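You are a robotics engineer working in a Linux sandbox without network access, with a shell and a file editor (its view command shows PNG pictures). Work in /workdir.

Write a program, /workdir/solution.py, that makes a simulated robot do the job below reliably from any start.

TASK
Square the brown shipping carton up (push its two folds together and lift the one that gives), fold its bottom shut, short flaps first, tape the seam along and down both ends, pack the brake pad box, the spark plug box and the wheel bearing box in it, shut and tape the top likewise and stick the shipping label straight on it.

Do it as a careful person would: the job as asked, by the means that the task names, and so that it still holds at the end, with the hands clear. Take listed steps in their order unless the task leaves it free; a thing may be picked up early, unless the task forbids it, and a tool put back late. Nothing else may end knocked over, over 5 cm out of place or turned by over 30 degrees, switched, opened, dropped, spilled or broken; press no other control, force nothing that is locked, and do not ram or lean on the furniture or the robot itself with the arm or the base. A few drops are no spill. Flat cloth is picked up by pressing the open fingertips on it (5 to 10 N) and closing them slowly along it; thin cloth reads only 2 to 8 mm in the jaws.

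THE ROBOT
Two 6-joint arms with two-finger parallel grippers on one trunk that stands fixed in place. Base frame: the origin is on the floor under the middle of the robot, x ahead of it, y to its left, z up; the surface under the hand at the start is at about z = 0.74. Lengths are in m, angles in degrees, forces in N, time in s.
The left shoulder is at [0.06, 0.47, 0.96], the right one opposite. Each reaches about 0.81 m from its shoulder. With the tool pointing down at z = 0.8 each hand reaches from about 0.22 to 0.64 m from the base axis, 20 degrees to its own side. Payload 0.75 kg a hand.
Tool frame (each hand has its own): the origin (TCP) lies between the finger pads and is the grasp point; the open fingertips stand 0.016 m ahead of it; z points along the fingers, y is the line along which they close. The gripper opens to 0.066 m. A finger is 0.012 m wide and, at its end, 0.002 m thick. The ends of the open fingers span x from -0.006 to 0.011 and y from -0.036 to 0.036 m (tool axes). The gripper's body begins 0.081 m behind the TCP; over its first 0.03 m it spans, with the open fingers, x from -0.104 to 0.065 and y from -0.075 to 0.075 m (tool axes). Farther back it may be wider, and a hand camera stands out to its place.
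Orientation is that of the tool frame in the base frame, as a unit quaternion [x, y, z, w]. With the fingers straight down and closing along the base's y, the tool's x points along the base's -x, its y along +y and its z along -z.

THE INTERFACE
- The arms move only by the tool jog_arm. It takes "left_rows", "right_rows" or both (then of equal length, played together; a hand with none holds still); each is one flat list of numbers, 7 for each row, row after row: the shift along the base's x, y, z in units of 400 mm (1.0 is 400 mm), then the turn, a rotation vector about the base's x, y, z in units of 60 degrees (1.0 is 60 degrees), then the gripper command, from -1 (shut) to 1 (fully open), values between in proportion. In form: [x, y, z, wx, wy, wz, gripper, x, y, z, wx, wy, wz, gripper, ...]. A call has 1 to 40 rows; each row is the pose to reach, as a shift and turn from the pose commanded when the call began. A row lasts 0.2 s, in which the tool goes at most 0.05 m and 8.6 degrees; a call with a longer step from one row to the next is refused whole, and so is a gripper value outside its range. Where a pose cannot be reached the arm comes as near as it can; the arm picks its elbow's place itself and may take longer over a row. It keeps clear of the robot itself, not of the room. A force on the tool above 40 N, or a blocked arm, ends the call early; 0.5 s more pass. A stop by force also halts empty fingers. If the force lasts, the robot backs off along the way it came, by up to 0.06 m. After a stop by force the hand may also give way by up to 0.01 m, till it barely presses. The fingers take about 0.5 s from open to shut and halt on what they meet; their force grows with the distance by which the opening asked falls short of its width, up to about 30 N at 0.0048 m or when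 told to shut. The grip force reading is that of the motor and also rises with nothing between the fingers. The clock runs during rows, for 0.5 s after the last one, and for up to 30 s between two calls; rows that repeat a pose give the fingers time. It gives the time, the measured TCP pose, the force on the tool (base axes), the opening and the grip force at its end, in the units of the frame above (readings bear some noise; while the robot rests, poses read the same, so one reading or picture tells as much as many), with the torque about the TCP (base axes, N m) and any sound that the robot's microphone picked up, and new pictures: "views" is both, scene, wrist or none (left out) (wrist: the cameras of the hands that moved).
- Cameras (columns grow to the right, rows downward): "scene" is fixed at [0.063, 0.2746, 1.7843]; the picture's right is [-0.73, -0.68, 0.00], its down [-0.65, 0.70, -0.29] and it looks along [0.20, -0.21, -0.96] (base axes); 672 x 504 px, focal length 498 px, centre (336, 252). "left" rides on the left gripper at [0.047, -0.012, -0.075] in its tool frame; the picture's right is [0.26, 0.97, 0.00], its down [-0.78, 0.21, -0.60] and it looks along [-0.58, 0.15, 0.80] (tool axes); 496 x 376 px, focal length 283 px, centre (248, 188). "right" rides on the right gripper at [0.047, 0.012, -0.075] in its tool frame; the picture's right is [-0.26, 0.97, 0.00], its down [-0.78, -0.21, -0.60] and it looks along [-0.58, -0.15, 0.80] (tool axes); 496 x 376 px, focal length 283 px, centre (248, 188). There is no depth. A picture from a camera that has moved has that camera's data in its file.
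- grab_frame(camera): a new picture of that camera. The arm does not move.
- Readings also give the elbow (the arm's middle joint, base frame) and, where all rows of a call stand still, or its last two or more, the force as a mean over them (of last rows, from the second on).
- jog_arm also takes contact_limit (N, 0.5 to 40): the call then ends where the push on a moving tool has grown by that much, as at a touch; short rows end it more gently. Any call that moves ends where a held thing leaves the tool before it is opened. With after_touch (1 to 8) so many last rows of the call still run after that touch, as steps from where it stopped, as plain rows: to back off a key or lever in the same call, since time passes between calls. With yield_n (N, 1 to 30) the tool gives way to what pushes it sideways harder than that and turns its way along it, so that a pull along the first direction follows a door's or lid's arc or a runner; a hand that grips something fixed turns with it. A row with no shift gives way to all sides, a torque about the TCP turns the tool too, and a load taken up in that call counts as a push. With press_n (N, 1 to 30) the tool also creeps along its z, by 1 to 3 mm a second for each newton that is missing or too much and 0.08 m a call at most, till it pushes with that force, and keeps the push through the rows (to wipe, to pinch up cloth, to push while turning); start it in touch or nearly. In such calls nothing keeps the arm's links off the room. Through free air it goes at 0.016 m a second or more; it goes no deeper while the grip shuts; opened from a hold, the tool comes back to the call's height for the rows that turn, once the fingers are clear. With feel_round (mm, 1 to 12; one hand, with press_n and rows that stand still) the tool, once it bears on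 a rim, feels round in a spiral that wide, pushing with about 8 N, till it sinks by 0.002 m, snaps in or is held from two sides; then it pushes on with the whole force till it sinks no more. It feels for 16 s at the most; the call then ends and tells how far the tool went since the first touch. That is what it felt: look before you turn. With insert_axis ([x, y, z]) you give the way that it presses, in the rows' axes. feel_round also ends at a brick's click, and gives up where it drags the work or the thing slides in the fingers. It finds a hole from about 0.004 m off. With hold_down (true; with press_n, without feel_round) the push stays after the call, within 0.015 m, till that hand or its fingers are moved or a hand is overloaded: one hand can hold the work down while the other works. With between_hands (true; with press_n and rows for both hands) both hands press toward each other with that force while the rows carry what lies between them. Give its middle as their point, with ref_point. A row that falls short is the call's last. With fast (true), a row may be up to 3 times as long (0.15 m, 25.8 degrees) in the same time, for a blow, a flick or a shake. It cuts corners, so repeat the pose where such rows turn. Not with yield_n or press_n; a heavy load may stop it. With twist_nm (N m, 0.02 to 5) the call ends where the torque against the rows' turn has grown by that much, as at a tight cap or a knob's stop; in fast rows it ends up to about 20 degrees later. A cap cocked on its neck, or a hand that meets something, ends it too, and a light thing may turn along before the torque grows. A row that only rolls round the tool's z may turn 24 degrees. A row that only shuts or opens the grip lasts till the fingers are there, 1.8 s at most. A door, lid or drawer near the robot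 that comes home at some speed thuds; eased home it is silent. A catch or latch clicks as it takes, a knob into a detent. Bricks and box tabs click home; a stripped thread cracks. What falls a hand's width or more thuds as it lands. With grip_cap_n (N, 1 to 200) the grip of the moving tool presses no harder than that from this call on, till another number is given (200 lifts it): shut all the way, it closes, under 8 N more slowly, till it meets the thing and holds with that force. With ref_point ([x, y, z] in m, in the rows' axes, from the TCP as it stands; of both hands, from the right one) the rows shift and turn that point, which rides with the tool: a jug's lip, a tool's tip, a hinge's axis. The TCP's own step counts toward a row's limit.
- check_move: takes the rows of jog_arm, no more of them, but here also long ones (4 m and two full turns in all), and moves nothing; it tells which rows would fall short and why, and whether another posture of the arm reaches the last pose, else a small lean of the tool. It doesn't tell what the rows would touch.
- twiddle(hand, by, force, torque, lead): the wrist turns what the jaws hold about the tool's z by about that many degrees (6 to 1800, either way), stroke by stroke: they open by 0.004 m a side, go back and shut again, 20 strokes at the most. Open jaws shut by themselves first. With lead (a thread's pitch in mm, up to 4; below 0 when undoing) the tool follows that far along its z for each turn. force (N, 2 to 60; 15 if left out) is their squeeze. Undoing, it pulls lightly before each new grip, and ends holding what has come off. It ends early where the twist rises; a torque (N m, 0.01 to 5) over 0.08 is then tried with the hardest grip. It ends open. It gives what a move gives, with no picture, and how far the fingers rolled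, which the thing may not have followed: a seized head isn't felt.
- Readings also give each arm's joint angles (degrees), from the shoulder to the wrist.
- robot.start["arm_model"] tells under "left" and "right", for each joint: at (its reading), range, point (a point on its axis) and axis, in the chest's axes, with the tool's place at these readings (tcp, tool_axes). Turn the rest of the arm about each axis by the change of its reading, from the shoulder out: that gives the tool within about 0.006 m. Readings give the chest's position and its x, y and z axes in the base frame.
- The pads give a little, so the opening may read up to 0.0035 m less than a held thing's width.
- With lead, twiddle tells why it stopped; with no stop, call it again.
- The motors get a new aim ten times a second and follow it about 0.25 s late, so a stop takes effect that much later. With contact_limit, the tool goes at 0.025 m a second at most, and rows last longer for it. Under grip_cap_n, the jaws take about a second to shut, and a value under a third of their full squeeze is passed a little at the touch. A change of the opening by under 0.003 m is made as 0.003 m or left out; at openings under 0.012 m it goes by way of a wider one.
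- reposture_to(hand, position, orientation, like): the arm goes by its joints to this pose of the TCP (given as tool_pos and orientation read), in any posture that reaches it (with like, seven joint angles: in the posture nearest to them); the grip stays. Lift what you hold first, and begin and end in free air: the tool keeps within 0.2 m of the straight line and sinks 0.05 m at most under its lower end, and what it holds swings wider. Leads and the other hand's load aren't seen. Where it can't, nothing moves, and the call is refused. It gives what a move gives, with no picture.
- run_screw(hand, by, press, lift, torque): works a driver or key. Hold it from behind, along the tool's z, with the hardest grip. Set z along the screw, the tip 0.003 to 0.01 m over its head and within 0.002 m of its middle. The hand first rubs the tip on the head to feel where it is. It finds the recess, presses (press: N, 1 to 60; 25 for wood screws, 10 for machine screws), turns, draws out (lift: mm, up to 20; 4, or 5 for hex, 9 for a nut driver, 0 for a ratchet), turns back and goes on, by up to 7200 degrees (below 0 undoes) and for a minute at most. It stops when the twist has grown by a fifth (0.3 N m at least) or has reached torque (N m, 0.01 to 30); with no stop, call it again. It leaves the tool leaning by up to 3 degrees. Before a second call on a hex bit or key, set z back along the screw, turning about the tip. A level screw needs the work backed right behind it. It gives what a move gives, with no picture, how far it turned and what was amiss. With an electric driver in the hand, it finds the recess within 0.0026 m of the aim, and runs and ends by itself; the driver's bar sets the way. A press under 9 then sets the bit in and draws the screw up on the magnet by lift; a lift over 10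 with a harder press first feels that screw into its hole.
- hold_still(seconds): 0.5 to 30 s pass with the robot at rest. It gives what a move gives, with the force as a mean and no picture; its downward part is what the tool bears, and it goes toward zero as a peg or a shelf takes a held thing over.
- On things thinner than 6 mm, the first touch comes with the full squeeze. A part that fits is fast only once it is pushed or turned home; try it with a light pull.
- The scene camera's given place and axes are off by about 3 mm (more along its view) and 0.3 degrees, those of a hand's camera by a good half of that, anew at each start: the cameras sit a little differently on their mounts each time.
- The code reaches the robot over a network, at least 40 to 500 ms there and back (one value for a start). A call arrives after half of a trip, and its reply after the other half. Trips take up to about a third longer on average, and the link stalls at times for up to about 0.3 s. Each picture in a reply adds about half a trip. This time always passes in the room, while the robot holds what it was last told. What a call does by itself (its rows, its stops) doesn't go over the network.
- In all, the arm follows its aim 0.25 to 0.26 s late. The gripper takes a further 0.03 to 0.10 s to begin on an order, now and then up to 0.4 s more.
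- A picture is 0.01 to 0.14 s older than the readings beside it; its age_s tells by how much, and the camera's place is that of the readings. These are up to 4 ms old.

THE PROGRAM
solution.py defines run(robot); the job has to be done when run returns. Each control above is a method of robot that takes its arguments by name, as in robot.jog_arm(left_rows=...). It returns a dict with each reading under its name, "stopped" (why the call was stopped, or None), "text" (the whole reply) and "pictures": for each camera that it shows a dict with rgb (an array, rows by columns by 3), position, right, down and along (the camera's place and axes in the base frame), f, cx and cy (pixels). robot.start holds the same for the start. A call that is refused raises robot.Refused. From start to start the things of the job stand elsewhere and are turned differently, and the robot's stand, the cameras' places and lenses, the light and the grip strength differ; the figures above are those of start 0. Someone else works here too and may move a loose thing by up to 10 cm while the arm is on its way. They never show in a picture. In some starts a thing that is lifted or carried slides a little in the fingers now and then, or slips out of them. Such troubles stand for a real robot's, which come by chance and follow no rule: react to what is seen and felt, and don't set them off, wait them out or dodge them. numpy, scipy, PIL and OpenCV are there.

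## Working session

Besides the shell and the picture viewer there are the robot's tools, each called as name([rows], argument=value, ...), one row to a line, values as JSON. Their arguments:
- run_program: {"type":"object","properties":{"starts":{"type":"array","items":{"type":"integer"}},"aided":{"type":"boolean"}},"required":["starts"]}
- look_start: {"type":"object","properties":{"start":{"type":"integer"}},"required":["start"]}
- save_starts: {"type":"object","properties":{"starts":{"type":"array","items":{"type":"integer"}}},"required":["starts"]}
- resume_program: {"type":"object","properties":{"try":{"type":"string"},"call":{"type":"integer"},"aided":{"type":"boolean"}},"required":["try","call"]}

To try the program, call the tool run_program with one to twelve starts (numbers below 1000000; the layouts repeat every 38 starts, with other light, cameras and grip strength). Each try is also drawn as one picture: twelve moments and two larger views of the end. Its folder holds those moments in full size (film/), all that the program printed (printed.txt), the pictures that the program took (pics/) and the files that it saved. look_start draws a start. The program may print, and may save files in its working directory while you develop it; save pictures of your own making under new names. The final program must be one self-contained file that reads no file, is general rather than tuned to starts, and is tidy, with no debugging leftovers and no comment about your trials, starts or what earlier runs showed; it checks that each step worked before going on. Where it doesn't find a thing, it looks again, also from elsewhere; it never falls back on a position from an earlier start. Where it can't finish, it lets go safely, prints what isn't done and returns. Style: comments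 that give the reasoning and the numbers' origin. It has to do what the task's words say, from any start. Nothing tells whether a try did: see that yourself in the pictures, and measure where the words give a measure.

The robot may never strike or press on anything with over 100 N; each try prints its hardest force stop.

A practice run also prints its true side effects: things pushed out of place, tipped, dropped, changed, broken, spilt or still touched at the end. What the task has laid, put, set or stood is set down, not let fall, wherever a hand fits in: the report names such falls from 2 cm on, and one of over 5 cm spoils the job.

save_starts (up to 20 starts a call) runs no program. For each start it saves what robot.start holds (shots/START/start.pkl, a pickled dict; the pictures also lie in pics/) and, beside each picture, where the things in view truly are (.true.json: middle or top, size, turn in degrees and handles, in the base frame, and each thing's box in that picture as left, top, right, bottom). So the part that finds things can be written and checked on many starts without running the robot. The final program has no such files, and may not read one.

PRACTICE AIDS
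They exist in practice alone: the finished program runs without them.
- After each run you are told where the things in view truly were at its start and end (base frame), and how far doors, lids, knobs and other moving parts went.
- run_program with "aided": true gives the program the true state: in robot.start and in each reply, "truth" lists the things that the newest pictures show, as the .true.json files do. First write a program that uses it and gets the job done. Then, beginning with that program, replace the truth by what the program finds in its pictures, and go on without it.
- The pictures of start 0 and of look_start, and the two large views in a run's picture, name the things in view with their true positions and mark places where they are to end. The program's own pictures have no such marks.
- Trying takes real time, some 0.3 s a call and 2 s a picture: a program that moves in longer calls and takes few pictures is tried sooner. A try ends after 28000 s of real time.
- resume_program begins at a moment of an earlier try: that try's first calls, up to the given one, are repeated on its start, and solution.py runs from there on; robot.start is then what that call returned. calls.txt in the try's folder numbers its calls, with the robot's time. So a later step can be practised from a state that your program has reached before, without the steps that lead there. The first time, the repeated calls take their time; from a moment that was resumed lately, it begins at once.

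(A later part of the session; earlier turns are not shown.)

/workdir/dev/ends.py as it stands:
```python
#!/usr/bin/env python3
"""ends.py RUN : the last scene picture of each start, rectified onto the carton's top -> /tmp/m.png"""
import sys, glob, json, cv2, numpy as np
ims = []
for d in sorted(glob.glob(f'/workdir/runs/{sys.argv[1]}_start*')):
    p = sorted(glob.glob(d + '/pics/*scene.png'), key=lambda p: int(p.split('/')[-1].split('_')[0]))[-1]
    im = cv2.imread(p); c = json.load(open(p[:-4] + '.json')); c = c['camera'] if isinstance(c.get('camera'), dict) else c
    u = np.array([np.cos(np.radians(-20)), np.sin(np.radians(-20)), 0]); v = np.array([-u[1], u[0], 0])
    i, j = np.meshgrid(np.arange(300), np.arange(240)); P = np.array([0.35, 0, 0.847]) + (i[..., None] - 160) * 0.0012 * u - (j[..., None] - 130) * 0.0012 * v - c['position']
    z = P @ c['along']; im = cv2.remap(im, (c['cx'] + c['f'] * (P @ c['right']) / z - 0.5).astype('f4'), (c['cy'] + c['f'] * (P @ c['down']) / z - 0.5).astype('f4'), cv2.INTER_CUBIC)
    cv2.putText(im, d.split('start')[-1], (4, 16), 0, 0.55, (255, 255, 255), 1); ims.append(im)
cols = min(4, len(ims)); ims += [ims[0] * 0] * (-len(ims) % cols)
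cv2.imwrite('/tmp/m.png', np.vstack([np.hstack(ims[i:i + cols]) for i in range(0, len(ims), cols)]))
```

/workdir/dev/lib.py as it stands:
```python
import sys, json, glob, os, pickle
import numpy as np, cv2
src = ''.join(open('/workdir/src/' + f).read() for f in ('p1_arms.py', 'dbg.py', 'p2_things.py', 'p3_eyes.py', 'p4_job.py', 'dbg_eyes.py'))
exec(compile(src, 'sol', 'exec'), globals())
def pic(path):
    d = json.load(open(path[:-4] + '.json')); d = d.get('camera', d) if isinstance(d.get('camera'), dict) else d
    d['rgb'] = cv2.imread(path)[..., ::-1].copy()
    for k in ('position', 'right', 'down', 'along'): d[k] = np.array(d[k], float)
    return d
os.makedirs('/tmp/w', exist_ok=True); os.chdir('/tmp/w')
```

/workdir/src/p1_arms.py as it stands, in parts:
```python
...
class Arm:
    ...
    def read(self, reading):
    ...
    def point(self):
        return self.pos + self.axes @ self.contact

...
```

run_program(starts=[1066,1067,1068,1069,1070,1071,1072,1073,1074,1075,1076,1077])

```text
start 1066: the program ran to its end; ended at 1467 s after 557 calls; force stops 0; side effects: none; picture: runs/123_start1066/film.png
truly, at the start (base frame, m): brown shipping carton middle [0.414, 0.14, 0.742], turned -73.0 degrees; brake pad box middle [0.331, 0.478, 0.755], turned 15.0 degrees; brown shipping carton inside top [0.371, 0.127, 0.828], turned -73.0 degrees; spark plug box middle [0.379, 0.335, 0.752], turned -84.0 degrees; wheel bearing box middle [0.352, -0.208, 0.752], turned -86.0 degrees; shipping label middle [0.582, 0.318, 0.815], turned -74.0 degrees; brown shipping carton back bottom flap middle [0.374, -0.05, 0.752], turned to 0.0 degrees (shut 90.0, open 0.0); brown shipping carton front bottom flap middle [0.324, 0.112, 0.742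], turned to 0.0 degrees (shut 90.0, open 0.0); brown shipping carton left bottom flap middle [0.318, 0.147, 0.749], turned to 0.0 degrees (shut 90.0, open 0.0); brown shipping carton back wall middle [0.464, -0.023, 0.752], turned to 178.0 degrees (shut 90.0, open 0.0); brown shipping carton left wall middle [0.404, 0.173, 0.749], turned to 2.0 degrees (shut 90.0, open 0.0); label feeder middle [0.607, 0.325, 0.777], turned -74.0 degrees; brown shipping carton back top flap middle [0.554, 0.005, 0.752], turned to 0.0 degrees (shut 90.0, open 0.0); brown shipping carton left top flap middle [0.49, 0.2, 0.749], turned to 0.0 degrees (shut 90.0, open 0.0); brown shipping carton front top flap middle [0.504, 0.167, 0.742], turned to 0.0 degrees (shut 90.0, open 0.0); red tape gun middle [0.433, -0.31, 0.769], turned 10.0 degrees
truly, at the end (base frame, m): brown shipping carton middle [0.328, -0.091, 0.792], turned 161.0 degrees; shipping label middle [0.367, 0.034, 0.845], turned -109.0 degrees
truly, parts that move: brown shipping carton back bottom flap turns from 90 (shut) to 0 (open) degrees: 0 at the start, -4.5 to 90.3 on the way, 90 at the end; brown shipping carton front bottom flap turns from 90 (shut) to 0 (open) degrees: 0 at the start, -6.4 to 90.4 on the way, 90 at the end; brown shipping carton left bottom flap turns from 90 (shut) to 0 (open) degrees: 0 at the start, 0 to 154 on the way, 89.7 at the end; brown shipping carton back wall turns from 90 (shut) to 0 (open) degrees: 178 at the start, 45 to 178 on the way, 92.2 at the end; brown shipping carton left wall turns from 90 (shut) to 0 (open) degrees: 2 at the start, 2 to 135 on the way, 87.8 at the end; brown shipping carton back top flap turns from 90 (shut) to 0 (open) degrees: 0 at the start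, -0.1 to 90.4 on the way, 90.3 at the end; brown shipping carton left top flap turns from 90 (shut) to 0 (open) degrees: 0 at the start, 0 to 153.6 on the way, 93.7 at the end; brown shipping carton front top flap turns from 90 (shut) to 0 (open) degrees: 0 at the start, -4.1 to 90.4 on the way, 90.3 at the end
All done.

start 1067: the program ran to its end; ended at 1310 s after 552 calls; force stops 0; side effects: none; picture: runs/123_start1067/film.png
truly, at the start (base frame, m): brake pad box middle [0.388, 0.351, 0.755], turned -105.0 degrees; brown shipping carton inside top [0.301, 0.112, 0.828], turned -74.0 degrees; spark plug box middle [0.284, 0.379, 0.752], turned -124.0 degrees; wheel bearing box middle [0.393, -0.192, 0.752], turned -75.0 degrees; shipping label middle [0.483, 0.412, 0.815], turned -86.0 degrees; brown shipping carton back bottom flap middle [0.301, -0.065, 0.752], turned to 0.0 degrees (shut 90.0, open 0.0); brown shipping carton front bottom flap middle [0.253, 0.098, 0.742], turned to 0.0 degrees (shut 90.0, open 0.0); brown shipping carton left bottom flap middle [0.247, 0.133, 0.749], turned to 0.0 degrees (shut 90.0, open 0.0); brown shipping carton back wall middle [0.391, -0.039, 0.752], turned to 178.0 degrees (shut 90.0, open 0.0); label feeder middle [0.509, 0.414, 0.777], turned -86.0 degrees; brown shipping carton left wall middle [0.334, 0.158, 0.749], turned to 2.0 degrees (shut 90.0, open 0.0); brown shipping carton back top flap middle [0.481, -0.012, 0.752], turned to 0.0 degrees (shut 90.0, open 0.0); brown shipping carton front top flap middle [0.434, 0.151, 0.742], turned to 0.0 degrees (shut 90.0, open 0.0); brown shipping carton left top flap middle [0.42, 0.183, 0.749], turned to 0.0 degrees (shut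 90.0, open 0.0); leaflet middle [0.708, 0.101, 0.873], turned -84.0 degrees
truly, at the end (base frame, m): brown shipping carton middle [0.327, -0.086, 0.792], turned 163.0 degrees; shipping label middle [0.363, 0.04, 0.845], turned -106.0 degrees; label feeder middle [0.509, 0.414, 0.777], turned -86.0 degrees
truly, parts that move: brown shipping carton back bottom flap turns from 90 (shut) to 0 (open) degrees: 0 at the start, -2.5 to 90.4 on the way, 90 at the end; brown shipping carton front bottom flap turns from 90 (shut) to 0 (open) degrees: 0 at the start, -3.7 to 90.4 on the way, 90 at the end; brown shipping carton left bottom flap turns from 90 (shut) to 0 (open) degrees: 0 at the start, 0 to 153.9 on the way, 89.8 at the end; brown shipping carton back wall turns from 90 (shut) to 0 (open) degrees: 178 at the start, 45 to 178 on the way, 92.2 at the end; brown shipping carton left wall turns from 90 (shut) to 0 (open) degrees: 2 at the start, 2 to 135 on the way, 87.8 at the end; brown shipping carton back top flap turns from 90 (shut) to 0 (open) degrees: 0 at the start, -0.4 to 90.4 on the way, 90.3 at the end; brown shipping carton front top flap turns from 90 (shut) to 0 (open) degrees: 0 at the start, -2 to 90.4 on the way, 90.3 at the end; brown shipping carton left top flap turns from 90 (shut) to 0 (open) degrees: 0 at the start, 0 to 154.1 on the way, 94 at the end
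All done.

start 1068: the program ran to its end; ended at 1305 s after 564 calls; force stops 0; side effects: none; picture: runs/123_start1068/film.png
truly, at the start (base frame, m): brown shipping carton middle [0.408, 0.005, 0.742], turned -90.0 degrees; brake pad box middle [0.39, 0.344, 0.755], turned -141.0 degrees; brown shipping carton inside top [0.363, 0.005, 0.828], turned -90.0 degrees; spark plug box middle [0.311, 0.182, 0.752], turned -171.0 degrees; wheel bearing box middle [0.273, -0.39, 0.752], turned -84.0 degrees; shipping label middle [0.493, 0.255, 0.815], turned -90.0 degrees; brown shipping carton back bottom flap middle [0.314, -0.165, 0.752], turned to 0.0 degrees (shut 90.0, open 0.0); label feeder middle [0.519, 0.255, 0.777], turned -90.0 degrees; brown shipping carton back wall middle [0.408, -0.165, 0.752], turned to 178.0 degrees (shut 90.0, open 0.0); brown shipping carton front bottom flap middle [0.314, 0.005, 0.742], turned to 0.0 degrees (shut 90.0, open 0.0); brown shipping carton left bottom flap middle [0.318, 0.04, 0.749], turned to 0.0 degrees (shut 90.0, open 0.0); brown shipping carton left wall middle [0.408, 0.04, 0.749], turned to 2.0 degrees (shut 90.0, open 0.0); brown shipping carton back top flap middle [0.502, -0.165, 0.752], turned to 0.0 degrees (shut 90.0, open 0.0); brown shipping carton front top flap middle [0.502, 0.005, 0.742], turned to 0.0 degrees (shut 90.0, open 0.0); brown shipping carton left top flap middle [0.498, 0.04, 0.749], turned to 0.0 degrees (shut 90.0, open 0.0); red tape gun middle [0.432, -0.431, 0.769], turned 10.0 degrees
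truly, at the end (base frame, m): shipping label middle [0.362, 0.033, 0.845], turned -108.0 degrees; red tape gun middle [0.435, -0.427, 0.769], turned 12.0 degrees
truly, parts that move: brown shipping carton back bottom flap turns from 90 (shut) to 0 (open) degrees: 0 at the start, -2.4 to 90.3 on the way, 90 at the end; brown shipping carton back wall turns from 90 (shut) to 0 (open) degrees: 178 at the start, 45 to 178 on the way, 92.3 at the end; brown shipping carton front bottom flap turns from 90 (shut) to 0 (open) degrees: 0 at the start, -3.6 to 90.4 on the way, 90 at the end; brown shipping carton left bottom flap turns from 90 (shut) to 0 (open) degrees: 0 at the start, 0 to 154.2 on the way, 89.7 at the end; brown shipping carton left wall turns from 90 (shut) to 0 (open) degrees: 2 at the start, 2 to 135 on the way, 87.7 at the end; brown shipping carton back top flap turns from 90 (shut) to 0 (open) degrees: 0 at the start, -0.8 to 90.4 on the way, 90.3 at the end; brown shipping carton front top flap turns from 90 (shut) to 0 (open) degrees: 0 at the start, -2.6 to 90.4 on the way, 90.3 at the end; brown shipping carton left top flap turns from 90 (shut) to 0 (open) degrees: 0 at the start, -2.2 to 153.2 on the way, 93.5 at the end
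All done.

start 1069: the program ran to its end; ended at 1338 s after 569 calls; force stops 0; side effects: none; picture: runs/123_start1069/film.png
truly, at the start (base frame, m): brake pad box middle [0.388, 0.237, 0.755], turned -174.0 degrees; brown shipping carton inside top [0.362, 0.008, 0.828], turned -79.0 degrees; spark plug box middle [0.445, 0.405, 0.752], turned -175.0 degrees; wheel bearing box middle [0.268, -0.285, 0.752], turned -103.0 degrees; shipping label middle [0.564, 0.279, 0.815], turned -98.0 degrees; label feeder middle [0.59, 0.276, 0.777], turned -98.0 degrees; brown shipping carton front bottom flap middle [0.314, -0.001, 0.742], turned to 0.0 degrees (shut 90.0, open 0.0); brown shipping carton left bottom flap middle [0.311, 0.034, 0.749], turned to 0.0 degrees (shut 90.0, open 0.0); brown shipping carton back bottom flap middle [0.346, -0.168, 0.752], turned to 0.0 degrees (shut 90.0, open 0.0); brown shipping carton left wall middle [0.399, 0.051, 0.749], turned to 2.0 degrees (shut 90.0, open 0.0); brown shipping carton left top flap middle [0.488, 0.068, 0.749], turned to 0.0 degrees (shut 90.0, open 0.0); brown shipping carton back wall middle [0.438, -0.15, 0.752], turned to 178.0 degrees (shut 90.0, open 0.0); brown shipping carton front top flap middle [0.498, 0.035, 0.742], turned to 0.0 degrees (shut 90.0, open 0.0); brown shipping carton back top flap middle [0.53, -0.132, 0.752], turned to 0.0 degrees (shut 90.0, open 0.0)
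truly, at the end (base frame, m): brown shipping carton middle [0.323, -0.09, 0.792], turned 161.0 degrees; shipping label middle [0.355, 0.035, 0.845], turned -109.0 degrees; red tape gun middle [0.418, -0.426, 0.769], turned 20.0 degrees
truly, parts that move: brown shipping carton front bottom flap turns from 90 (shut) to 0 (open) degrees: 0 at the start, -3.8 to 90.4 on the way, 90 at the end; brown shipping carton left bottom flap turns from 90 (shut) to 0 (open) degrees: 0 at the start, 0 to 154.5 on the way, 89.7 at the end; brown shipping carton back bottom flap turns from 90 (shut) to 0 (open) degrees: 0 at the start, -2.1 to 90.4 on the way, 90 at the end; brown shipping carton left wall turns from 90 (shut) to 0 (open) degrees: 2 at the start, 2 to 135 on the way, 87.7 at the end; brown shipping carton left top flap turns from 90 (shut) to 0 (open) degrees: 0 at the start, 0 to 153.9 on the way, 93.9 at the end; brown shipping carton back wall turns from 90 (shut) to 0 (open) degrees: 178 at the start, 45 to 178 on the way, 92.3 at the end; brown shipping carton front top flap turns from 90 (shut) to 0 (open) degrees: 0 at the start, -2.4 to 90.4 on the way, 90.3 at the end; brown shipping carton back top flap turns from 90 (shut) to 0 (open) degrees: 0 at the start, -1 to 90.4 on the way, 90.3 at the end
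All done.

start 1070: the program ran to its end; ended at 1332 s after 543 calls; force stops 0; side effects: none; picture: runs/123_start1070/film.png
truly, at the start (base frame, m): brown shipping carton middle [0.431, 0.153, 0.742], turned -81.0 degrees; brake pad box middle [0.403, 0.4, 0.755], turned -114.0 degrees; brown shipping carton inside top [0.387, 0.146, 0.828], turned -81.0 degrees; spark plug box middle [0.28, 0.401, 0.752], turned -78.0 degrees; wheel bearing box middle [0.276, -0.197, 0.752], turned -74.0 degrees; shipping label middle [0.559, 0.395, 0.815], turned -121.0 degrees; brown shipping carton back bottom flap middle [0.365, -0.029, 0.752], turned to 0.0 degrees (shut 90.0, open 0.0); brown shipping carton front bottom flap middle [0.339, 0.139, 0.742], turned to 0.0 degrees (shut 90.0, open 0.0); brown shipping carton left bottom flap middle [0.337, 0.174, 0.749], turned to 0.0 degrees (shut 90.0, open 0.0); brown shipping carton back wall middle [0.458, -0.015, 0.752], turned to 178.0 degrees (shut 90.0, open 0.0); brown shipping carton left wall middle [0.426, 0.188, 0.749], turned to 2.0 degrees (shut 90.0, open 0.0); brown shipping carton back top flap middle [0.55, 0.0, 0.752], turned to 0.0 degrees (shut 90.0, open 0.0); label feeder middle [0.581, 0.382, 0.777], turned -121.0 degrees; brown shipping carton front top flap middle [0.524, 0.168, 0.742], turned to 0.0 degrees (shut 90.0, open 0.0); brown shipping carton left top flap middle [0.515, 0.202, 0.749], turned to 0.0 degrees (shut 90.0, open 0.0); red tape gun middle [0.433, -0.255, 0.769], turned 12.0 degrees
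truly, at the end (base frame, m): shipping label middle [0.365, 0.032, 0.845], turned -112.0 degrees
truly, parts that move: brown shipping carton back bottom flap turns from 90 (shut) to 0 (open) degrees: 0 at the start, -3.3 to 90.4 on the way, 90 at the end; brown shipping carton front bottom flap turns from 90 (shut) to 0 (open) degrees: 0 at the start, -5.6 to 90.4 on the way, 90 at the end; brown shipping carton left bottom flap turns from 90 (shut) to 0 (open) degrees: 0 at the start, 0 to 153.5 on the way, 89.9 at the end; brown shipping carton back wall turns from 90 (shut) to 0 (open) degrees: 178 at the start, 45 to 178 on the way, 92.3 at the end; brown shipping carton left wall turns from 90 (shut) to 0 (open) degrees: 2 at the start, 2 to 135 on the way, 87.7 at the end; brown shipping carton back top flap turns from 90 (shut) to 0 (open) degrees: 0 at the start, -0.8 to 90.4 on the way, 90.3 at the end; brown shipping carton front top flap turns from 90 (shut) to 0 (open) degrees: 0 at the start, -3.9 to 90.4 on the way, 90.3 at the end; brown shipping carton left top flap turns from 90 (shut) to 0 (open) degrees: 0 at the start, 0 to 152 on the way, 92.6 at the end
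All done.

start 1071: the program ran to its end; ended at 1480 s after 565 calls; force stops 0; side effects: none; picture: runs/123_start1071/film.png
truly, at the start (base frame, m): brown shipping carton middle [0.458, 0.055, 0.742], turned -90.0 degrees; brake pad box middle [0.442, 0.303, 0.755], turned 40.0 degrees; brown shipping carton inside top [0.413, 0.055, 0.828], turned -90.0 degrees; spark plug box middle [0.332, 0.224, 0.752], turned 38.0 degrees; wheel bearing box middle [0.323, -0.34, 0.752], turned -84.0 degrees; shipping label middle [0.543, 0.305, 0.815], turned -90.0 degrees; label feeder middle [0.569, 0.305, 0.777], turned -90.0 degrees; brown shipping carton left bottom flap middle [0.368, 0.09, 0.749], turned to 0.0 degrees (shut 90.0, open 0.0); brown shipping carton left wall middle [0.458, 0.09, 0.749], turned to 2.0 degrees (shut 90.0, open 0.0); brown shipping carton front bottom flap middle [0.364, 0.055, 0.742], turned to 0.0 degrees (shut 90.0, open 0.0); brown shipping carton back bottom flap middle [0.364, -0.115, 0.752], turned to 0.0 degrees (shut 90.0, open 0.0); brown shipping carton left top flap middle [0.548, 0.09, 0.749], turned to 0.0 degrees (shut 90.0, open 0.0); brown shipping carton back wall middle [0.458, -0.115, 0.752], turned to 178.0 degrees (shut 90.0, open 0.0); brown shipping carton front top flap middle [0.552, 0.055, 0.742], turned to 0.0 degrees (shut 90.0, open 0.0); brown shipping carton back top flap middle [0.552, -0.115, 0.752], turned to 0.0 degrees (shut 90.0, open 0.0)
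truly, at the end (base frame, m): brown shipping carton middle [0.327, -0.091, 0.792], turned 161.0 degrees; shipping label middle [0.364, 0.037, 0.845], turned -111.0 degrees
truly, parts that move: brown shipping carton left bottom flap turns from 90 (shut) to 0 (open) degrees: 0 at the start, 0 to 154.6 on the way, 89.7 at the end; brown shipping carton left wall turns from 90 (shut) to 0 (open) degrees: 2 at the start, 2 to 135 on the way, 87.8 at the end; brown shipping carton front bottom flap turns from 90 (shut) to 0 (open) degrees: 0 at the start, -1.8 to 90.4 on the way, 90 at the end; brown shipping carton back bottom flap turns from 90 (shut) to 0 (open) degrees: 0 at the start, -0.1 to 90.3 on the way, 90 at the end; brown shipping carton left top flap turns from 90 (shut) to 0 (open) degrees: 0 at the start, 0 to 153.7 on the way, 93.8 at the end; brown shipping carton back wall turns from 90 (shut) to 0 (open) degrees: 178 at the start, 45 to 178 on the way, 92.2 at the end; brown shipping carton front top flap turns from 90 (shut) to 0 (open) degrees: 0 at the start, -2.4 to 90.4 on the way, 90.3 at the end; brown shipping carton back top flap turns from 90 (shut) to 0 (open) degrees: 0 at the start, -0.6 to 90.4 on the way, 90.3 at the end
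All done.

start 1072: the program ran to its end; ended at 1457 s after 558 calls; force stops 1, the hardest at 44 N; side effects: none; picture: runs/123_start1072/film.png
truly, at the start (base frame, m): brown shipping carton middle [0.458, 0.105, 0.742], turned -90.0 degrees; brake pad box middle [0.38, 0.299, 0.755], turned 151.0 degrees; brown shipping carton inside top [0.413, 0.105, 0.828], turned -90.0 degrees; spark plug box middle [0.537, 0.257, 0.752], turned 174.0 degrees; wheel bearing box middle [0.323, -0.29, 0.752], turned -84.0 degrees; shipping label middle [0.543, 0.355, 0.815], turned -90.0 degrees; brown shipping carton back bottom flap middle [0.364, -0.065, 0.752], turned to 0.0 degrees (shut 90.0, open 0.0); brown shipping carton back wall middle [0.458, -0.065, 0.752], turned to 178.0 degrees (shut 90.0, open 0.0); brown shipping carton front bottom flap middle [0.364, 0.105, 0.742], turned to 0.0 degrees (shut 90.0, open 0.0); brown shipping carton left bottom flap middle [0.368, 0.14, 0.749], turned to 0.0 degrees (shut 90.0, open 0.0); brown shipping carton back top flap middle [0.552, -0.065, 0.752], turned to 0.0 degrees (shut 90.0, open 0.0); brown shipping carton left wall middle [0.458, 0.14, 0.749], turned to 2.0 degrees (shut 90.0, open 0.0); label feeder middle [0.569, 0.355, 0.777], turned -90.0 degrees; brown shipping carton front top flap middle [0.552, 0.105, 0.742], turned to 0.0 degrees (shut 90.0, open 0.0); brown shipping carton left top flap middle [0.548, 0.14, 0.749], turned to 0.0 degrees (shut 90.0, open 0.0); red tape gun middle [0.482, -0.331, 0.769], turned 10.0 degrees
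truly, at the end (base frame, m): brown shipping carton middle [0.347, -0.106, 0.792], turned 162.0 degrees; shipping label middle [0.384, 0.016, 0.845], turned -108.0 degrees
truly, parts that move: brown shipping carton back bottom flap turns from 90 (shut) to 0 (open) degrees: 0 at the start, -1.2 to 90.4 on the way, 90 at the end; brown shipping carton back wall turns from 90 (shut) to 0 (open) degrees: 178 at the start, 45 to 178 on the way, 92.2 at the end; brown shipping carton front bottom flap turns from 90 (shut) to 0 (open) degrees: 0 at the start, -1.5 to 90.5 on the way, 90 at the end; brown shipping carton left bottom flap turns from 90 (shut) to 0 (open) degrees: 0 at the start, 0 to 154.6 on the way, 89.7 at the end; brown shipping carton back top flap turns from 90 (shut) to 0 (open) degrees: 0 at the start, -0.3 to 90.4 on the way, 90.3 at the end; brown shipping carton left wall turns from 90 (shut) to 0 (open) degrees: 2 at the start, 2 to 135 on the way, 87.8 at the end; brown shipping carton front top flap turns from 90 (shut) to 0 (open) degrees: 0 at the start, -4.2 to 90.4 on the way, 90.3 at the end; brown shipping carton left top flap turns from 90 (shut) to 0 (open) degrees: 0 at the start, 0 to 154.4 on the way, 94.2 at the end
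Trying to fold the top's short flaps: stopped in row 4 (left hand): the force on the tool passed its limit at 44 N (the readings are from after the stop); the commanded pose is now the measured one.
All done.

start 1073: the program ran to its end; ended at 1382 s after 550 calls; force stops 0; side effects: none; picture: runs/123_start1073/film.png
truly, at the start (base frame, m): brown shipping carton middle [0.363, 0.169, 0.742], turned -78.0 degrees; brake pad box middle [0.427, 0.396, 0.755], turned -38.0 degrees; brown shipping carton inside top [0.32, 0.16, 0.828], turned -78.0 degrees; spark plug box middle [0.311, 0.361, 0.752], turned 68.0 degrees; wheel bearing box middle [0.264, -0.198, 0.752], turned -86.0 degrees; shipping label middle [0.559, 0.378, 0.815], turned -97.0 degrees; brown shipping carton back bottom flap middle [0.306, -0.016, 0.752], turned to 0.0 degrees (shut 90.0, open 0.0); brown shipping carton back wall middle [0.398, 0.003, 0.752], turned to 178.0 degrees (shut 90.0, open 0.0); brown shipping carton front bottom flap middle [0.272, 0.15, 0.742], turned to 0.0 degrees (shut 90.0, open 0.0); brown shipping carton left bottom flap middle [0.268, 0.185, 0.749], turned to 0.0 degrees (shut 90.0, open 0.0); brown shipping carton left wall middle [0.356, 0.203, 0.749], turned to 2.0 degrees (shut 90.0, open 0.0); brown shipping carton back top flap middle [0.49, 0.022, 0.752], turned to 0.0 degrees (shut 90.0, open 0.0); brown shipping carton left top flap middle [0.444, 0.222, 0.749], turned to 0.0 degrees (shut 90.0, open 0.0); brown shipping carton front top flap middle [0.455, 0.188, 0.742], turned to 0.0 degrees (shut 90.0, open 0.0); label feeder middle [0.585, 0.374, 0.777], turned -97.0 degrees; red tape gun middle [0.505, -0.258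, 0.769], turned 5.0 degrees
truly, at the end (base frame, m): brown shipping carton middle [0.324, -0.102, 0.792], turned 161.0 degrees; shipping label middle [0.356, 0.023, 0.845], turned -112.0 degrees
truly, parts that move: brown shipping carton back bottom flap turns from 90 (shut) to 0 (open) degrees: 0 at the start, -3.7 to 90.4 on the way, 90 at the end; brown shipping carton back wall turns from 90 (shut) to 0 (open) degrees: 178 at the start, 45 to 178 on the way, 92.2 at the end; brown shipping carton front bottom flap turns from 90 (shut) to 0 (open) degrees: 0 at the start, -5 to 90.4 on the way, 90 at the end; brown shipping carton left bottom flap turns from 90 (shut) to 0 (open) degrees: 0 at the start, 0 to 152.5 on the way, 89.7 at the end; brown shipping carton left wall turns from 90 (shut) to 0 (open) degrees: 2 at the start, 2 to 135 on the way, 87.8 at the end; brown shipping carton back top flap turns from 90 (shut) to 0 (open) degrees: 0 at the start, -1.4 to 90.4 on the way, 90.3 at the end; brown shipping carton left top flap turns from 90 (shut) to 0 (open) degrees: 0 at the start, 0 to 154.2 on the way, 94.1 at the end; brown shipping carton front top flap turns from 90 (shut) to 0 (open) degrees: 0 at the start, -1.5 to 90.4 on the way, 90.3 at the end
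All done.

start 1074: the program ran to its end; ended at 1325 s after 563 calls; force stops 0; side effects: none; picture: runs/123_start1074/film.png
truly, at the start (base frame, m): brake pad box middle [0.29, 0.387, 0.755], turned 132.0 degrees; brown shipping carton inside top [0.313, 0.055, 0.828], turned -90.0 degrees; spark plug box middle [0.238, 0.231, 0.752], turned -105.0 degrees; wheel bearing box middle [0.223, -0.34, 0.752], turned -84.0 degrees; shipping label middle [0.443, 0.305, 0.815], turned -90.0 degrees; label feeder middle [0.469, 0.305, 0.777], turned -90.0 degrees; brown shipping carton back bottom flap middle [0.264, -0.115, 0.752], turned to 0.0 degrees (shut 90.0, open 0.0); brown shipping carton front bottom flap middle [0.264, 0.055, 0.742], turned to 0.0 degrees (shut 90.0, open 0.0); brown shipping carton back wall middle [0.358, -0.115, 0.752], turned to 178.0 degrees (shut 90.0, open 0.0); brown shipping carton left bottom flap middle [0.268, 0.09, 0.749], turned to 0.0 degrees (shut 90.0, open 0.0); brown shipping carton left wall middle [0.358, 0.09, 0.749], turned to 2.0 degrees (shut 90.0, open 0.0); brown shipping carton left top flap middle [0.448, 0.09, 0.749], turned to 0.0 degrees (shut 90.0, open 0.0); brown shipping carton back top flap middle [0.452, -0.115, 0.752], turned to 0.0 degrees (shut 90.0, open 0.0); brown shipping carton front top flap middle [0.452, 0.055, 0.742], turned to 0.0 degrees (shut 90.0, open 0.0)
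truly, at the end (base frame, m): shipping label middle [0.375, 0.026, 0.845], turned -110.0 degrees; red tape gun middle [0.412, -0.38, 0.769], turned 9.0 degrees
truly, parts that move: brown shipping carton back bottom flap turns from 90 (shut) to 0 (open) degrees: 0 at the start, -1.8 to 90.3 on the way, 90 at the end; brown shipping carton front bottom flap turns from 90 (shut) to 0 (open) degrees: 0 at the start, -2.6 to 90.4 on the way, 90 at the end; brown shipping carton back wall turns from 90 (shut) to 0 (open) degrees: 178 at the start, 45 to 178 on the way, 92.2 at the end; brown shipping carton left bottom flap turns from 90 (shut) to 0 (open) degrees: 0 at the start, 0 to 153.4 on the way, 89.7 at the end; brown shipping carton left wall turns from 90 (shut) to 0 (open) degrees: 2 at the start, 2 to 135 on the way, 87.8 at the end; brown shipping carton left top flap turns from 90 (shut) to 0 (open) degrees: 0 at the start, -1.5 to 154.2 on the way, 94.1 at the end; brown shipping carton back top flap turns from 90 (shut) to 0 (open) degrees: 0 at the start, -1.3 to 90.3 on the way, 90.3 at the end; brown shipping carton front top flap turns from 90 (shut) to 0 (open) degrees: 0 at the start, -2.4 to 90.4 on the way, 90.3 at the end
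All done.

start 1075: the program ran to its end; ended at 1328 s after 552 calls; force stops 0; side effects: none; picture: runs/123_start1075/film.png
truly, at the start (base frame, m): brown shipping carton middle [0.467, 0.089, 0.742], turned -84.0 degrees; brake pad box middle [0.273, 0.246, 0.755], turned 2.0 degrees; brown shipping carton inside top [0.422, 0.084, 0.828], turned -84.0 degrees; spark plug box middle [0.362, 0.314, 0.752], turned 78.0 degrees; wheel bearing box middle [0.254, -0.192, 0.752], turned -86.0 degrees; shipping label middle [0.523, 0.311, 0.815], turned -73.0 degrees; brown shipping carton front bottom flap middle [0.373, 0.079, 0.742], turned to 0.0 degrees (shut 90.0, open 0.0); brown shipping carton back bottom flap middle [0.392, -0.09, 0.752], turned to 0.0 degrees (shut 90.0, open 0.0); brown shipping carton left bottom flap middle [0.373, 0.115, 0.749], turned to 0.0 degrees (shut 90.0, open 0.0); label feeder middle [0.548, 0.319, 0.777], turned -73.0 degrees; brown shipping carton back wall middle [0.485, -0.08, 0.752], turned to 178.0 degrees (shut 90.0, open 0.0); brown shipping carton left wall middle [0.463, 0.124, 0.749], turned to 2.0 degrees (shut 90.0, open 0.0); brown shipping carton left top flap middle [0.552, 0.134, 0.749], turned to 0.0 degrees (shut 90.0, open 0.0); brown shipping carton front top flap middle [0.56, 0.099, 0.742], turned to 0.0 degrees (shut 90.0, open 0.0); brown shipping carton back top flap middle [0.578, -0.07, 0.752], turned to 0.0 degrees (shut 90.0, open 0.0)
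truly, at the end (base frame, m): brown shipping carton middle [0.332, -0.092, 0.792], turned 160.0 degrees; shipping label middle [0.37, 0.029, 0.845], turned -112.0 degrees
truly, parts that move: brown shipping carton front bottom flap turns from 90 (shut) to 0 (open) degrees: 0 at the start, -1.9 to 90.4 on the way, 90 at the end; brown shipping carton back bottom flap turns from 90 (shut) to 0 (open) degrees: 0 at the start, -1.5 to 90.4 on the way, 90 at the end; brown shipping carton left bottom flap turns from 90 (shut) to 0 (open) degrees: 0 at the start, 0 to 154 on the way, 89.7 at the end; brown shipping carton back wall turns from 90 (shut) to 0 (open) degrees: 178 at the start, 45 to 178 on the way, 92.3 at the end; brown shipping carton left wall turns from 90 (shut) to 0 (open) degrees: 2 at the start, 2 to 135 on the way, 87.7 at the end; brown shipping carton left top flap turns from 90 (shut) to 0 (open) degrees: 0 at the start, 0 to 154.4 on the way, 94.2 at the end; brown shipping carton front top flap turns from 90 (shut) to 0 (open) degrees: 0 at the start, -3.9 to 90.4 on the way, 90.3 at the end; brown shipping carton back top flap turns from 90 (shut) to 0 (open) degrees: 0 at the start, -1.5 to 90.4 on the way, 90.3 at the end
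All done.

start 1076: the program ran to its end; ended at 1291 s after 579 calls; force stops 0; side effects: none; picture: runs/123_start1076/film.png
truly, at the start (base frame, m): brown shipping carton middle [0.458, 0.155, 0.742], turned -90.0 degrees; brake pad box middle [0.421, 0.425, 0.755], turned 24.0 degrees; brown shipping carton inside top [0.413, 0.155, 0.828], turned -90.0 degrees; spark plug box middle [0.36, 0.321, 0.752], turned 157.0 degrees; wheel bearing box middle [0.323, -0.24, 0.752], turned -84.0 degrees; shipping label middle [0.543, 0.405, 0.815], turned -90.0 degrees; brown shipping carton back bottom flap middle [0.364, -0.015, 0.752], turned to 0.0 degrees (shut 90.0, open 0.0); brown shipping carton front bottom flap middle [0.364, 0.155, 0.742], turned to 0.0 degrees (shut 90.0, open 0.0); brown shipping carton back wall middle [0.458, -0.015, 0.752], turned to 178.0 degrees (shut 90.0, open 0.0); brown shipping carton left bottom flap middle [0.368, 0.19, 0.749], turned to 0.0 degrees (shut 90.0, open 0.0); brown shipping carton left wall middle [0.458, 0.19, 0.749], turned to 2.0 degrees (shut 90.0, open 0.0); brown shipping carton back top flap middle [0.552, -0.015, 0.752], turned to 0.0 degrees (shut 90.0, open 0.0); label feeder middle [0.569, 0.405, 0.777], turned -90.0 degrees; brown shipping carton front top flap middle [0.552, 0.155, 0.742], turned to 0.0 degrees (shut 90.0, open 0.0); brown shipping carton left top flap middle [0.548, 0.19, 0.749], turned to 0.0 degrees (shut 90.0, open 0.0); red tape gun middle [0.482, -0.281, 0.769], turned 10.0 degrees
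truly, at the end (base frame, m): brown shipping carton middle [0.334, -0.087, 0.792], turned 162.0 degrees; shipping label middle [0.368, 0.033, 0.845], turned -108.0 degrees
truly, parts that move: brown shipping carton back bottom flap turns from 90 (shut) to 0 (open) degrees: 0 at the start, -2.3 to 90.4 on the way, 90 at the end; brown shipping carton front bottom flap turns from 90 (shut) to 0 (open) degrees: 0 at the start, -4.3 to 90.4 on the way, 90 at the end; brown shipping carton back wall turns from 90 (shut) to 0 (open) degrees: 178 at the start, 45 to 178 on the way, 92.2 at the end; brown shipping carton left bottom flap turns from 90 (shut) to 0 (open) degrees: 0 at the start, 0 to 155 on the way, 89.7 at the end; brown shipping carton left wall turns from 90 (shut) to 0 (open) degrees: 2 at the start, 2 to 135 on the way, 87.8 at the end; brown shipping carton back top flap turns from 90 (shut) to 0 (open) degrees: 0 at the start, -0.3 to 90.4 on the way, 90.3 at the end; brown shipping carton front top flap turns from 90 (shut) to 0 (open) degrees: 0 at the start, -1.2 to 90.4 on the way, 90.3 at the end; brown shipping carton left top flap turns from 90 (shut) to 0 (open) degrees: 0 at the start, 0 to 153.6 on the way, 93.7 at the end
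All done.

start 1077: the program ran to its end; ended at 1333 s after 581 calls; force stops 0; side effects: none; picture: runs/123_start1077/film.png
truly, at the start (base frame, m): brown shipping carton middle [0.44, 0.173, 0.742], turned -111.0 degrees; brake pad box middle [0.311, 0.379, 0.755], turned -103.0 degrees; brown shipping carton inside top [0.398, 0.189, 0.828], turned -111.0 degrees; spark plug box middle [0.422, 0.384, 0.752], turned -55.0 degrees; wheel bearing box middle [0.338, -0.188, 0.752], turned -70.0 degrees; shipping label middle [0.536, 0.42, 0.815], turned -80.0 degrees; brown shipping carton back bottom flap middle [0.291, 0.048, 0.752], turned to 0.0 degrees (shut 90.0, open 0.0); brown shipping carton back wall middle [0.379, 0.014, 0.752], turned to 178.0 degrees (shut 90.0, open 0.0); brown shipping carton front bottom flap middle [0.352, 0.206, 0.742], turned to 0.0 degrees (shut 90.0, open 0.0); brown shipping carton back top flap middle [0.466, -0.02, 0.752], turned to 0.0 degrees (shut 90.0, open 0.0); brown shipping carton left bottom flap middle [0.369, 0.238, 0.749], turned to 0.0 degrees (shut 90.0, open 0.0); brown shipping carton left wall middle [0.452, 0.205, 0.749], turned to 2.0 degrees (shut 90.0, open 0.0); label feeder middle [0.562, 0.425, 0.777], turned -80.0 degrees; brown shipping carton front top flap middle [0.527, 0.139, 0.742], turned to 0.0 degrees (shut 90.0, open 0.0); brown shipping carton left top flap middle [0.536, 0.173, 0.749], turned to 0.0 degrees (shut 90.0, open 0.0); leaflet middle [0.687, 0.041, 0.873], turned -96.0 degrees
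truly, at the end (base frame, m): brown shipping carton middle [0.332, -0.097, 0.792], turned 160.0 degrees; shipping label middle [0.372, 0.026, 0.845], turned -111.0 degrees
truly, parts that move: brown shipping carton back bottom flap turns from 90 (shut) to 0 (open) degrees: 0 at the start, 0 to 90.4 on the way, 90 at the end; brown shipping carton back wall turns from 90 (shut) to 0 (open) degrees: 178 at the start, 45 to 178 on the way, 92.3 at the end; brown shipping carton front bottom flap turns from 90 (shut) to 0 (open) degrees: 0 at the start, -1.5 to 90.4 on the way, 90 at the end; brown shipping carton back top flap turns from 90 (shut) to 0 (open) degrees: 0 at the start, -0.4 to 90.4 on the way, 90.3 at the end; brown shipping carton left bottom flap turns from 90 (shut) to 0 (open) degrees: 0 at the start, 0 to 153.5 on the way, 89.7 at the end; brown shipping carton left wall turns from 90 (shut) to 0 (open) degrees: 2 at the start, 2 to 135 on the way, 87.7 at the end; brown shipping carton front top flap turns from 90 (shut) to 0 (open) degrees: 0 at the start, -2.4 to 90.4 on the way, 90.3 at the end; brown shipping carton left top flap turns from 90 (shut) to 0 (open) degrees: 0 at the start, 0 to 154 on the way, 94 at the end
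All done.
```

```bash
cd /workdir; python dev/tapes.py 123 && cp /tmp/m.png /tmp/t.png && python dev/ends.py 123 && python - <<'E'
from PIL import Image
a,b=Image.open('/tmp/t.png'),Image.open('/tmp/m.png')
m=Image.new('RGB',(max(a.width,b.width),a.height+b.height)); m.paste(a,(0,0)); m.paste(b,(0,a.height)); m.save('/tmp/m.png')
E
ls runs/123_start1072/pics | grep png | sed 's/.png//; s/_scene/s/; s/_left/l/; s/_right/r/' | tr '\n' ' '; echo;  awk '{t=$2; printf "%s:%.1f%s ", $1, t-p, ($4=="grab_frame"?"G":""); p=t}' runs/123_start1072/calls.txt | tr ' ' '\n' | sed -n 395,445p | tr '\n' ' '; echo; sed -n '/def fold_short_flaps/,/def fold_long_flaps/p' solution.py
```

```text
000l 000r 000s 003s 004s 008l 013l 018l 023l 030r 035r 040r 045r 049s 050s 051s 054s 065s 067s 111s 112s 115s 129s 130s 132s 142s 143s 146s 160s 162s 179s 180s 184r 185r 201s 206l 209l 223l 225l 246l 249l 282s 283s 286s 299s 302s 314s 315s 316s 319l 326s 343s 344s 353s 362s 366l 376s 391s 392s 396r 404s 419s 420s 423s 435s 438s 451s 453s 468s 469s 473r 474r 486s 494l 497l 508l 510l 530l 533l 564s 565s 569l 594s 
395:4.1 396:3.4 397:1.5 398:1.7 399:1.8 400:1.8 401:9.0 402:2.4 403:0.3G 404:10.6 405:1.8 406:0.3G 407:1.7 408:1.1 409:1.0 410:1.0 411:4.2 412:3.2 413:3.4 414:14.8 415:2.7 416:1.6 417:9.3 418:1.8 419:0.5G 420:10.8 421:0.3G 422:1.9 423:2.1 424:1.2 425:1.2 426:1.3 427:1.5 428:1.4 429:1.4 430:1.3 431:1.0 432:14.7 433:3.5 434:1.3 435:7.6 436:0.3G 437:0.7G 438:9.6 439:3.1 440:2.1 441:0.3G 442:0.5G 443:1.5 444:2.7 445:1.1 
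    def fold_short_flaps(self):
        """Both at once, so that the pushes cancel. A level push would shear the carton, whose
        corners are softer than the flaps' creases, so the fold is begun from above: the sloping
        back of a finger slides down the flap's edge. A crease springs back by 44 degrees, so the
        flaps are held well below level, or the long flaps would jam on them."""
        carton, rig, hinge = self.find_carton(OPEN_FLAPS, SHORT_SHUT), self.rig, self.hinge

        def hands(angle, lean, back=0.0, newtons=4, gap=BOARD):
            """With back, the flap's edge lies that far up the finger; else the tip is on its face.
            The hands' rails pass each other only if the jaws are open or the hands lean outward."""
            poses, opening = {}, OPEN * (angle < 55)
            for arm in self.arms:
                out = -arm.side * carton.u
                point, normal = on_flap(carton, out, hinge, angle, FLAP if back else 0.055, gap)
                # Slanted by 13 degrees, the lump on the hand's side passes inside the upright long flap.
                axes = rot(carton.u, 13) @ tilt(azimuth(-out), lean, -90 * arm.side)
                push = -newtons * (unit(out + Z) if back else normal)
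                poses[arm] = (*at(point, axes, jaw(axes, -out, back, opening)), opening, push)
            return poses

        plough = [(0, -12, 0.010, 0), (5, -12, 0.014, 3), (15, -12, 0.020, 3), (25, -12, 0.025, 3), (36, -12, 0, 3)]
        press = [(55, 12), (72, 16), (90, 17), (106, 16), (122, 14), (138, 9), (153, 2)]
        start = hands(0, -12, 0.01, 0, 0.02)
        rig.travel({arm: [(start[arm][0] + 0.04 * Z, start[arm][1], OPEN)] + [hands(*s)[arm] for s in press] for arm in self.arms})
        self.confirm(carton)
        rig.place(start, speed=0.08)
        self.both(hands, plough, speed=0.025)
        self.both(hands, press[:1], turn=10)
        self.both(hands, press[1:] + [(*press[-1], 0, 7)])      # till the fingers' backs lie on the creases
        self.set_creases()
        self.both(hands, [(*s, 0, 0) for s in press[-2:0:-1]], speed=0.08)
        self.rise(hinge + FLAP + 0.05)

    def fold_long_flaps(self):
```

View /tmp/m.png

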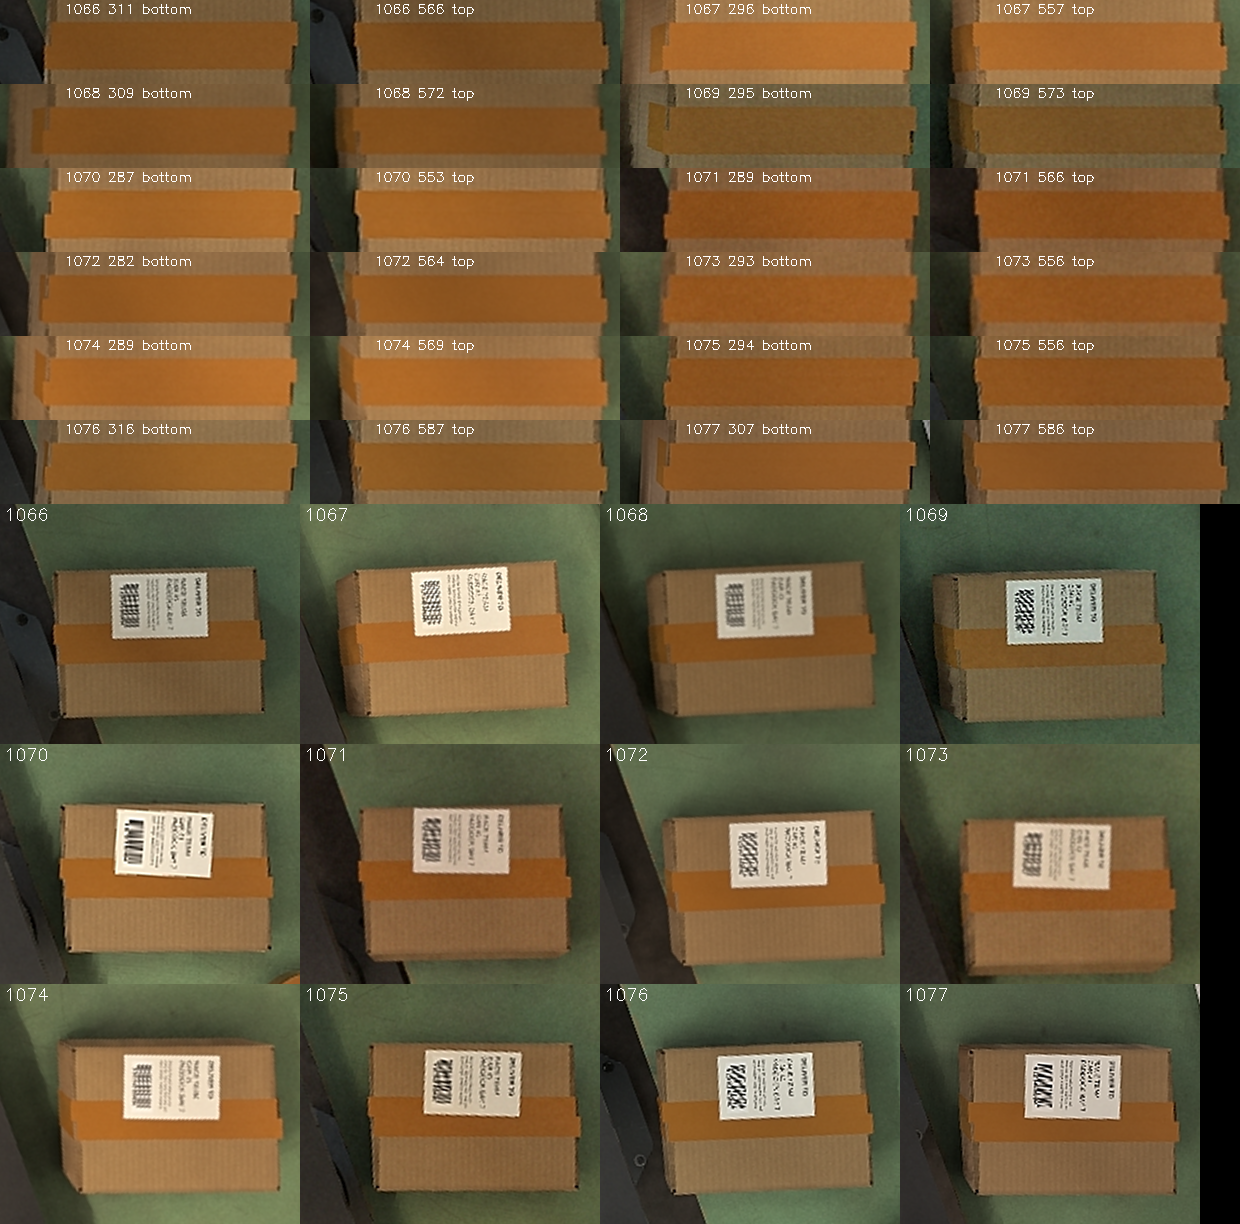

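```bash
cd /workdir && cat > /tmp/pk.py <<'E'
exec(open('/workdir/dev/lib.py').read())
from PIL import Image, ImageDraw
tiles=[]
def crop(f,label):
    p=pic(f); d=np.array([0.36,-0.01,0.83])-p['position']
    z=d@p['along']; c=p['cx']+p['f']*(d@p['right'])/z; r=p['cy']+p['f']*(d@p['down'])/z; h=0.19*p['f']/z
    im=Image.fromarray(p['rgb']).crop((int(c-h),int(r-h),int(c+h),int(r+h))).resize((250,250),Image.LANCZOS).point(lambda v:255*(v/255)**0.7)
    ImageDraw.Draw(im).text((3,3),label,fill='white'); tiles.append(im)
for s in range(1066,1078):
    F=sorted(glob.glob(f'/workdir/runs/123_start{s}/pics/*.png'))
    k=[i for i,f in enumerate(F) if f.endswith('right.png')]
    i=k[-3]; sc=[f for f in F[i:] if f.endswith('scene.png')]
    crop(sc[2],f'{s} {os.path.basename(sc[2])[:3]}')
for n in (423,435,438): crop(f'/workdir/runs/123_start1072/pics/{n}_scene.png',f'1072 {n}')
m=Image.new('RGB',(1250,750))
for i,t in enumerate(tiles): m.paste(t,((i%5)*250,(i//5)*250))
m.save('/tmp/m.png')
E
python /tmp/pk.py; awk '{t=$2; printf "%s:%.1f%s ", $1, t-p, ($4=="grab_frame"?"G":""); p=t}' runs/123_start1072/calls.txt | tr ' ' '\n' | sed -n 384,404p | tr '\n' ' '
```

```text
384:2.0 385:3.4 386:8.1 387:0.3G 388:1.7G 389:11.6 390:1.6 391:0.3G 392:1.7 393:0.9 394:1.0 395:4.1 396:3.4 397:1.5 398:1.7 399:1.8 400:1.8 401:9.0 402:2.4 403:0.3G 404:10.6 
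```

View /tmp/m.png

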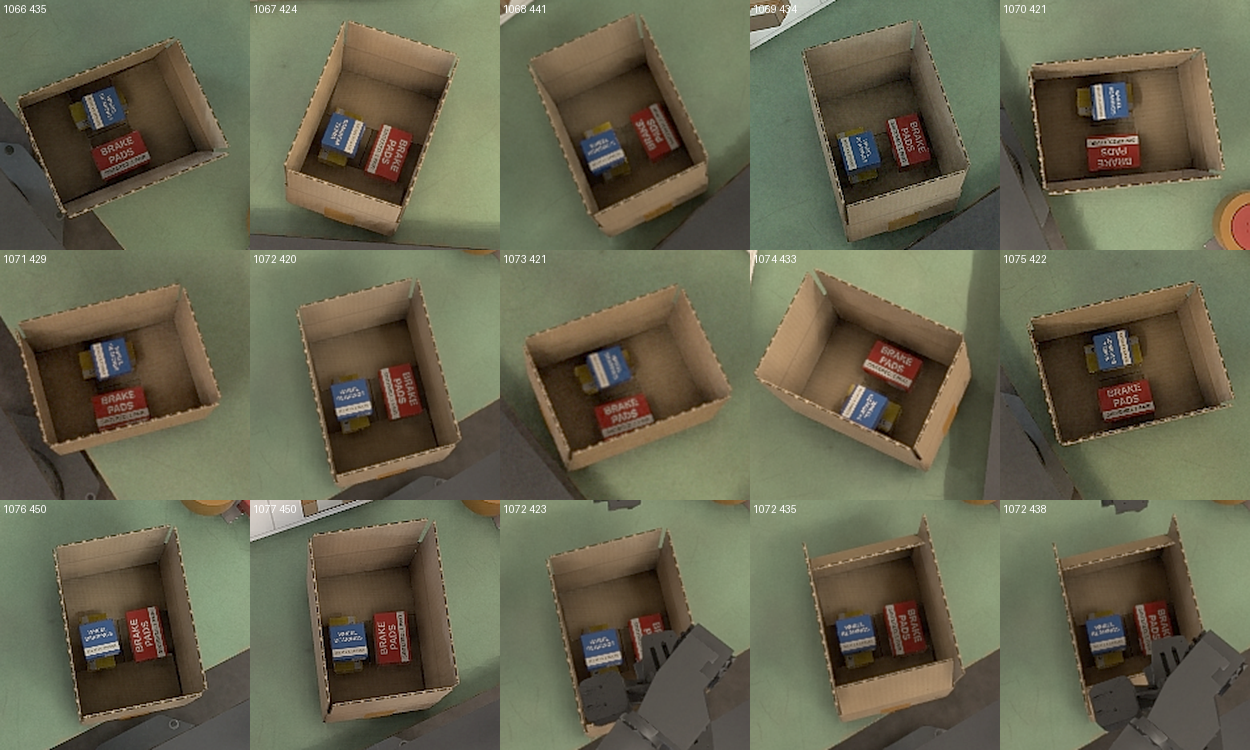

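```bash
cd /workdir && cmp solution.py runs/123_start1077/solution.py && cmp solution.py keep/final_123.py && echo "solution.py = tested build"; grep -n -i "DEBUG\|truth\|open(\|pickle\|imwrite\|\.save(" solution.py; wc -l solution.py
```

```text
solution.py = tested build
1190:            self.push_open(carton, corner)
1257:    def push_open(self, carton, corner):
1997 solution.py
```

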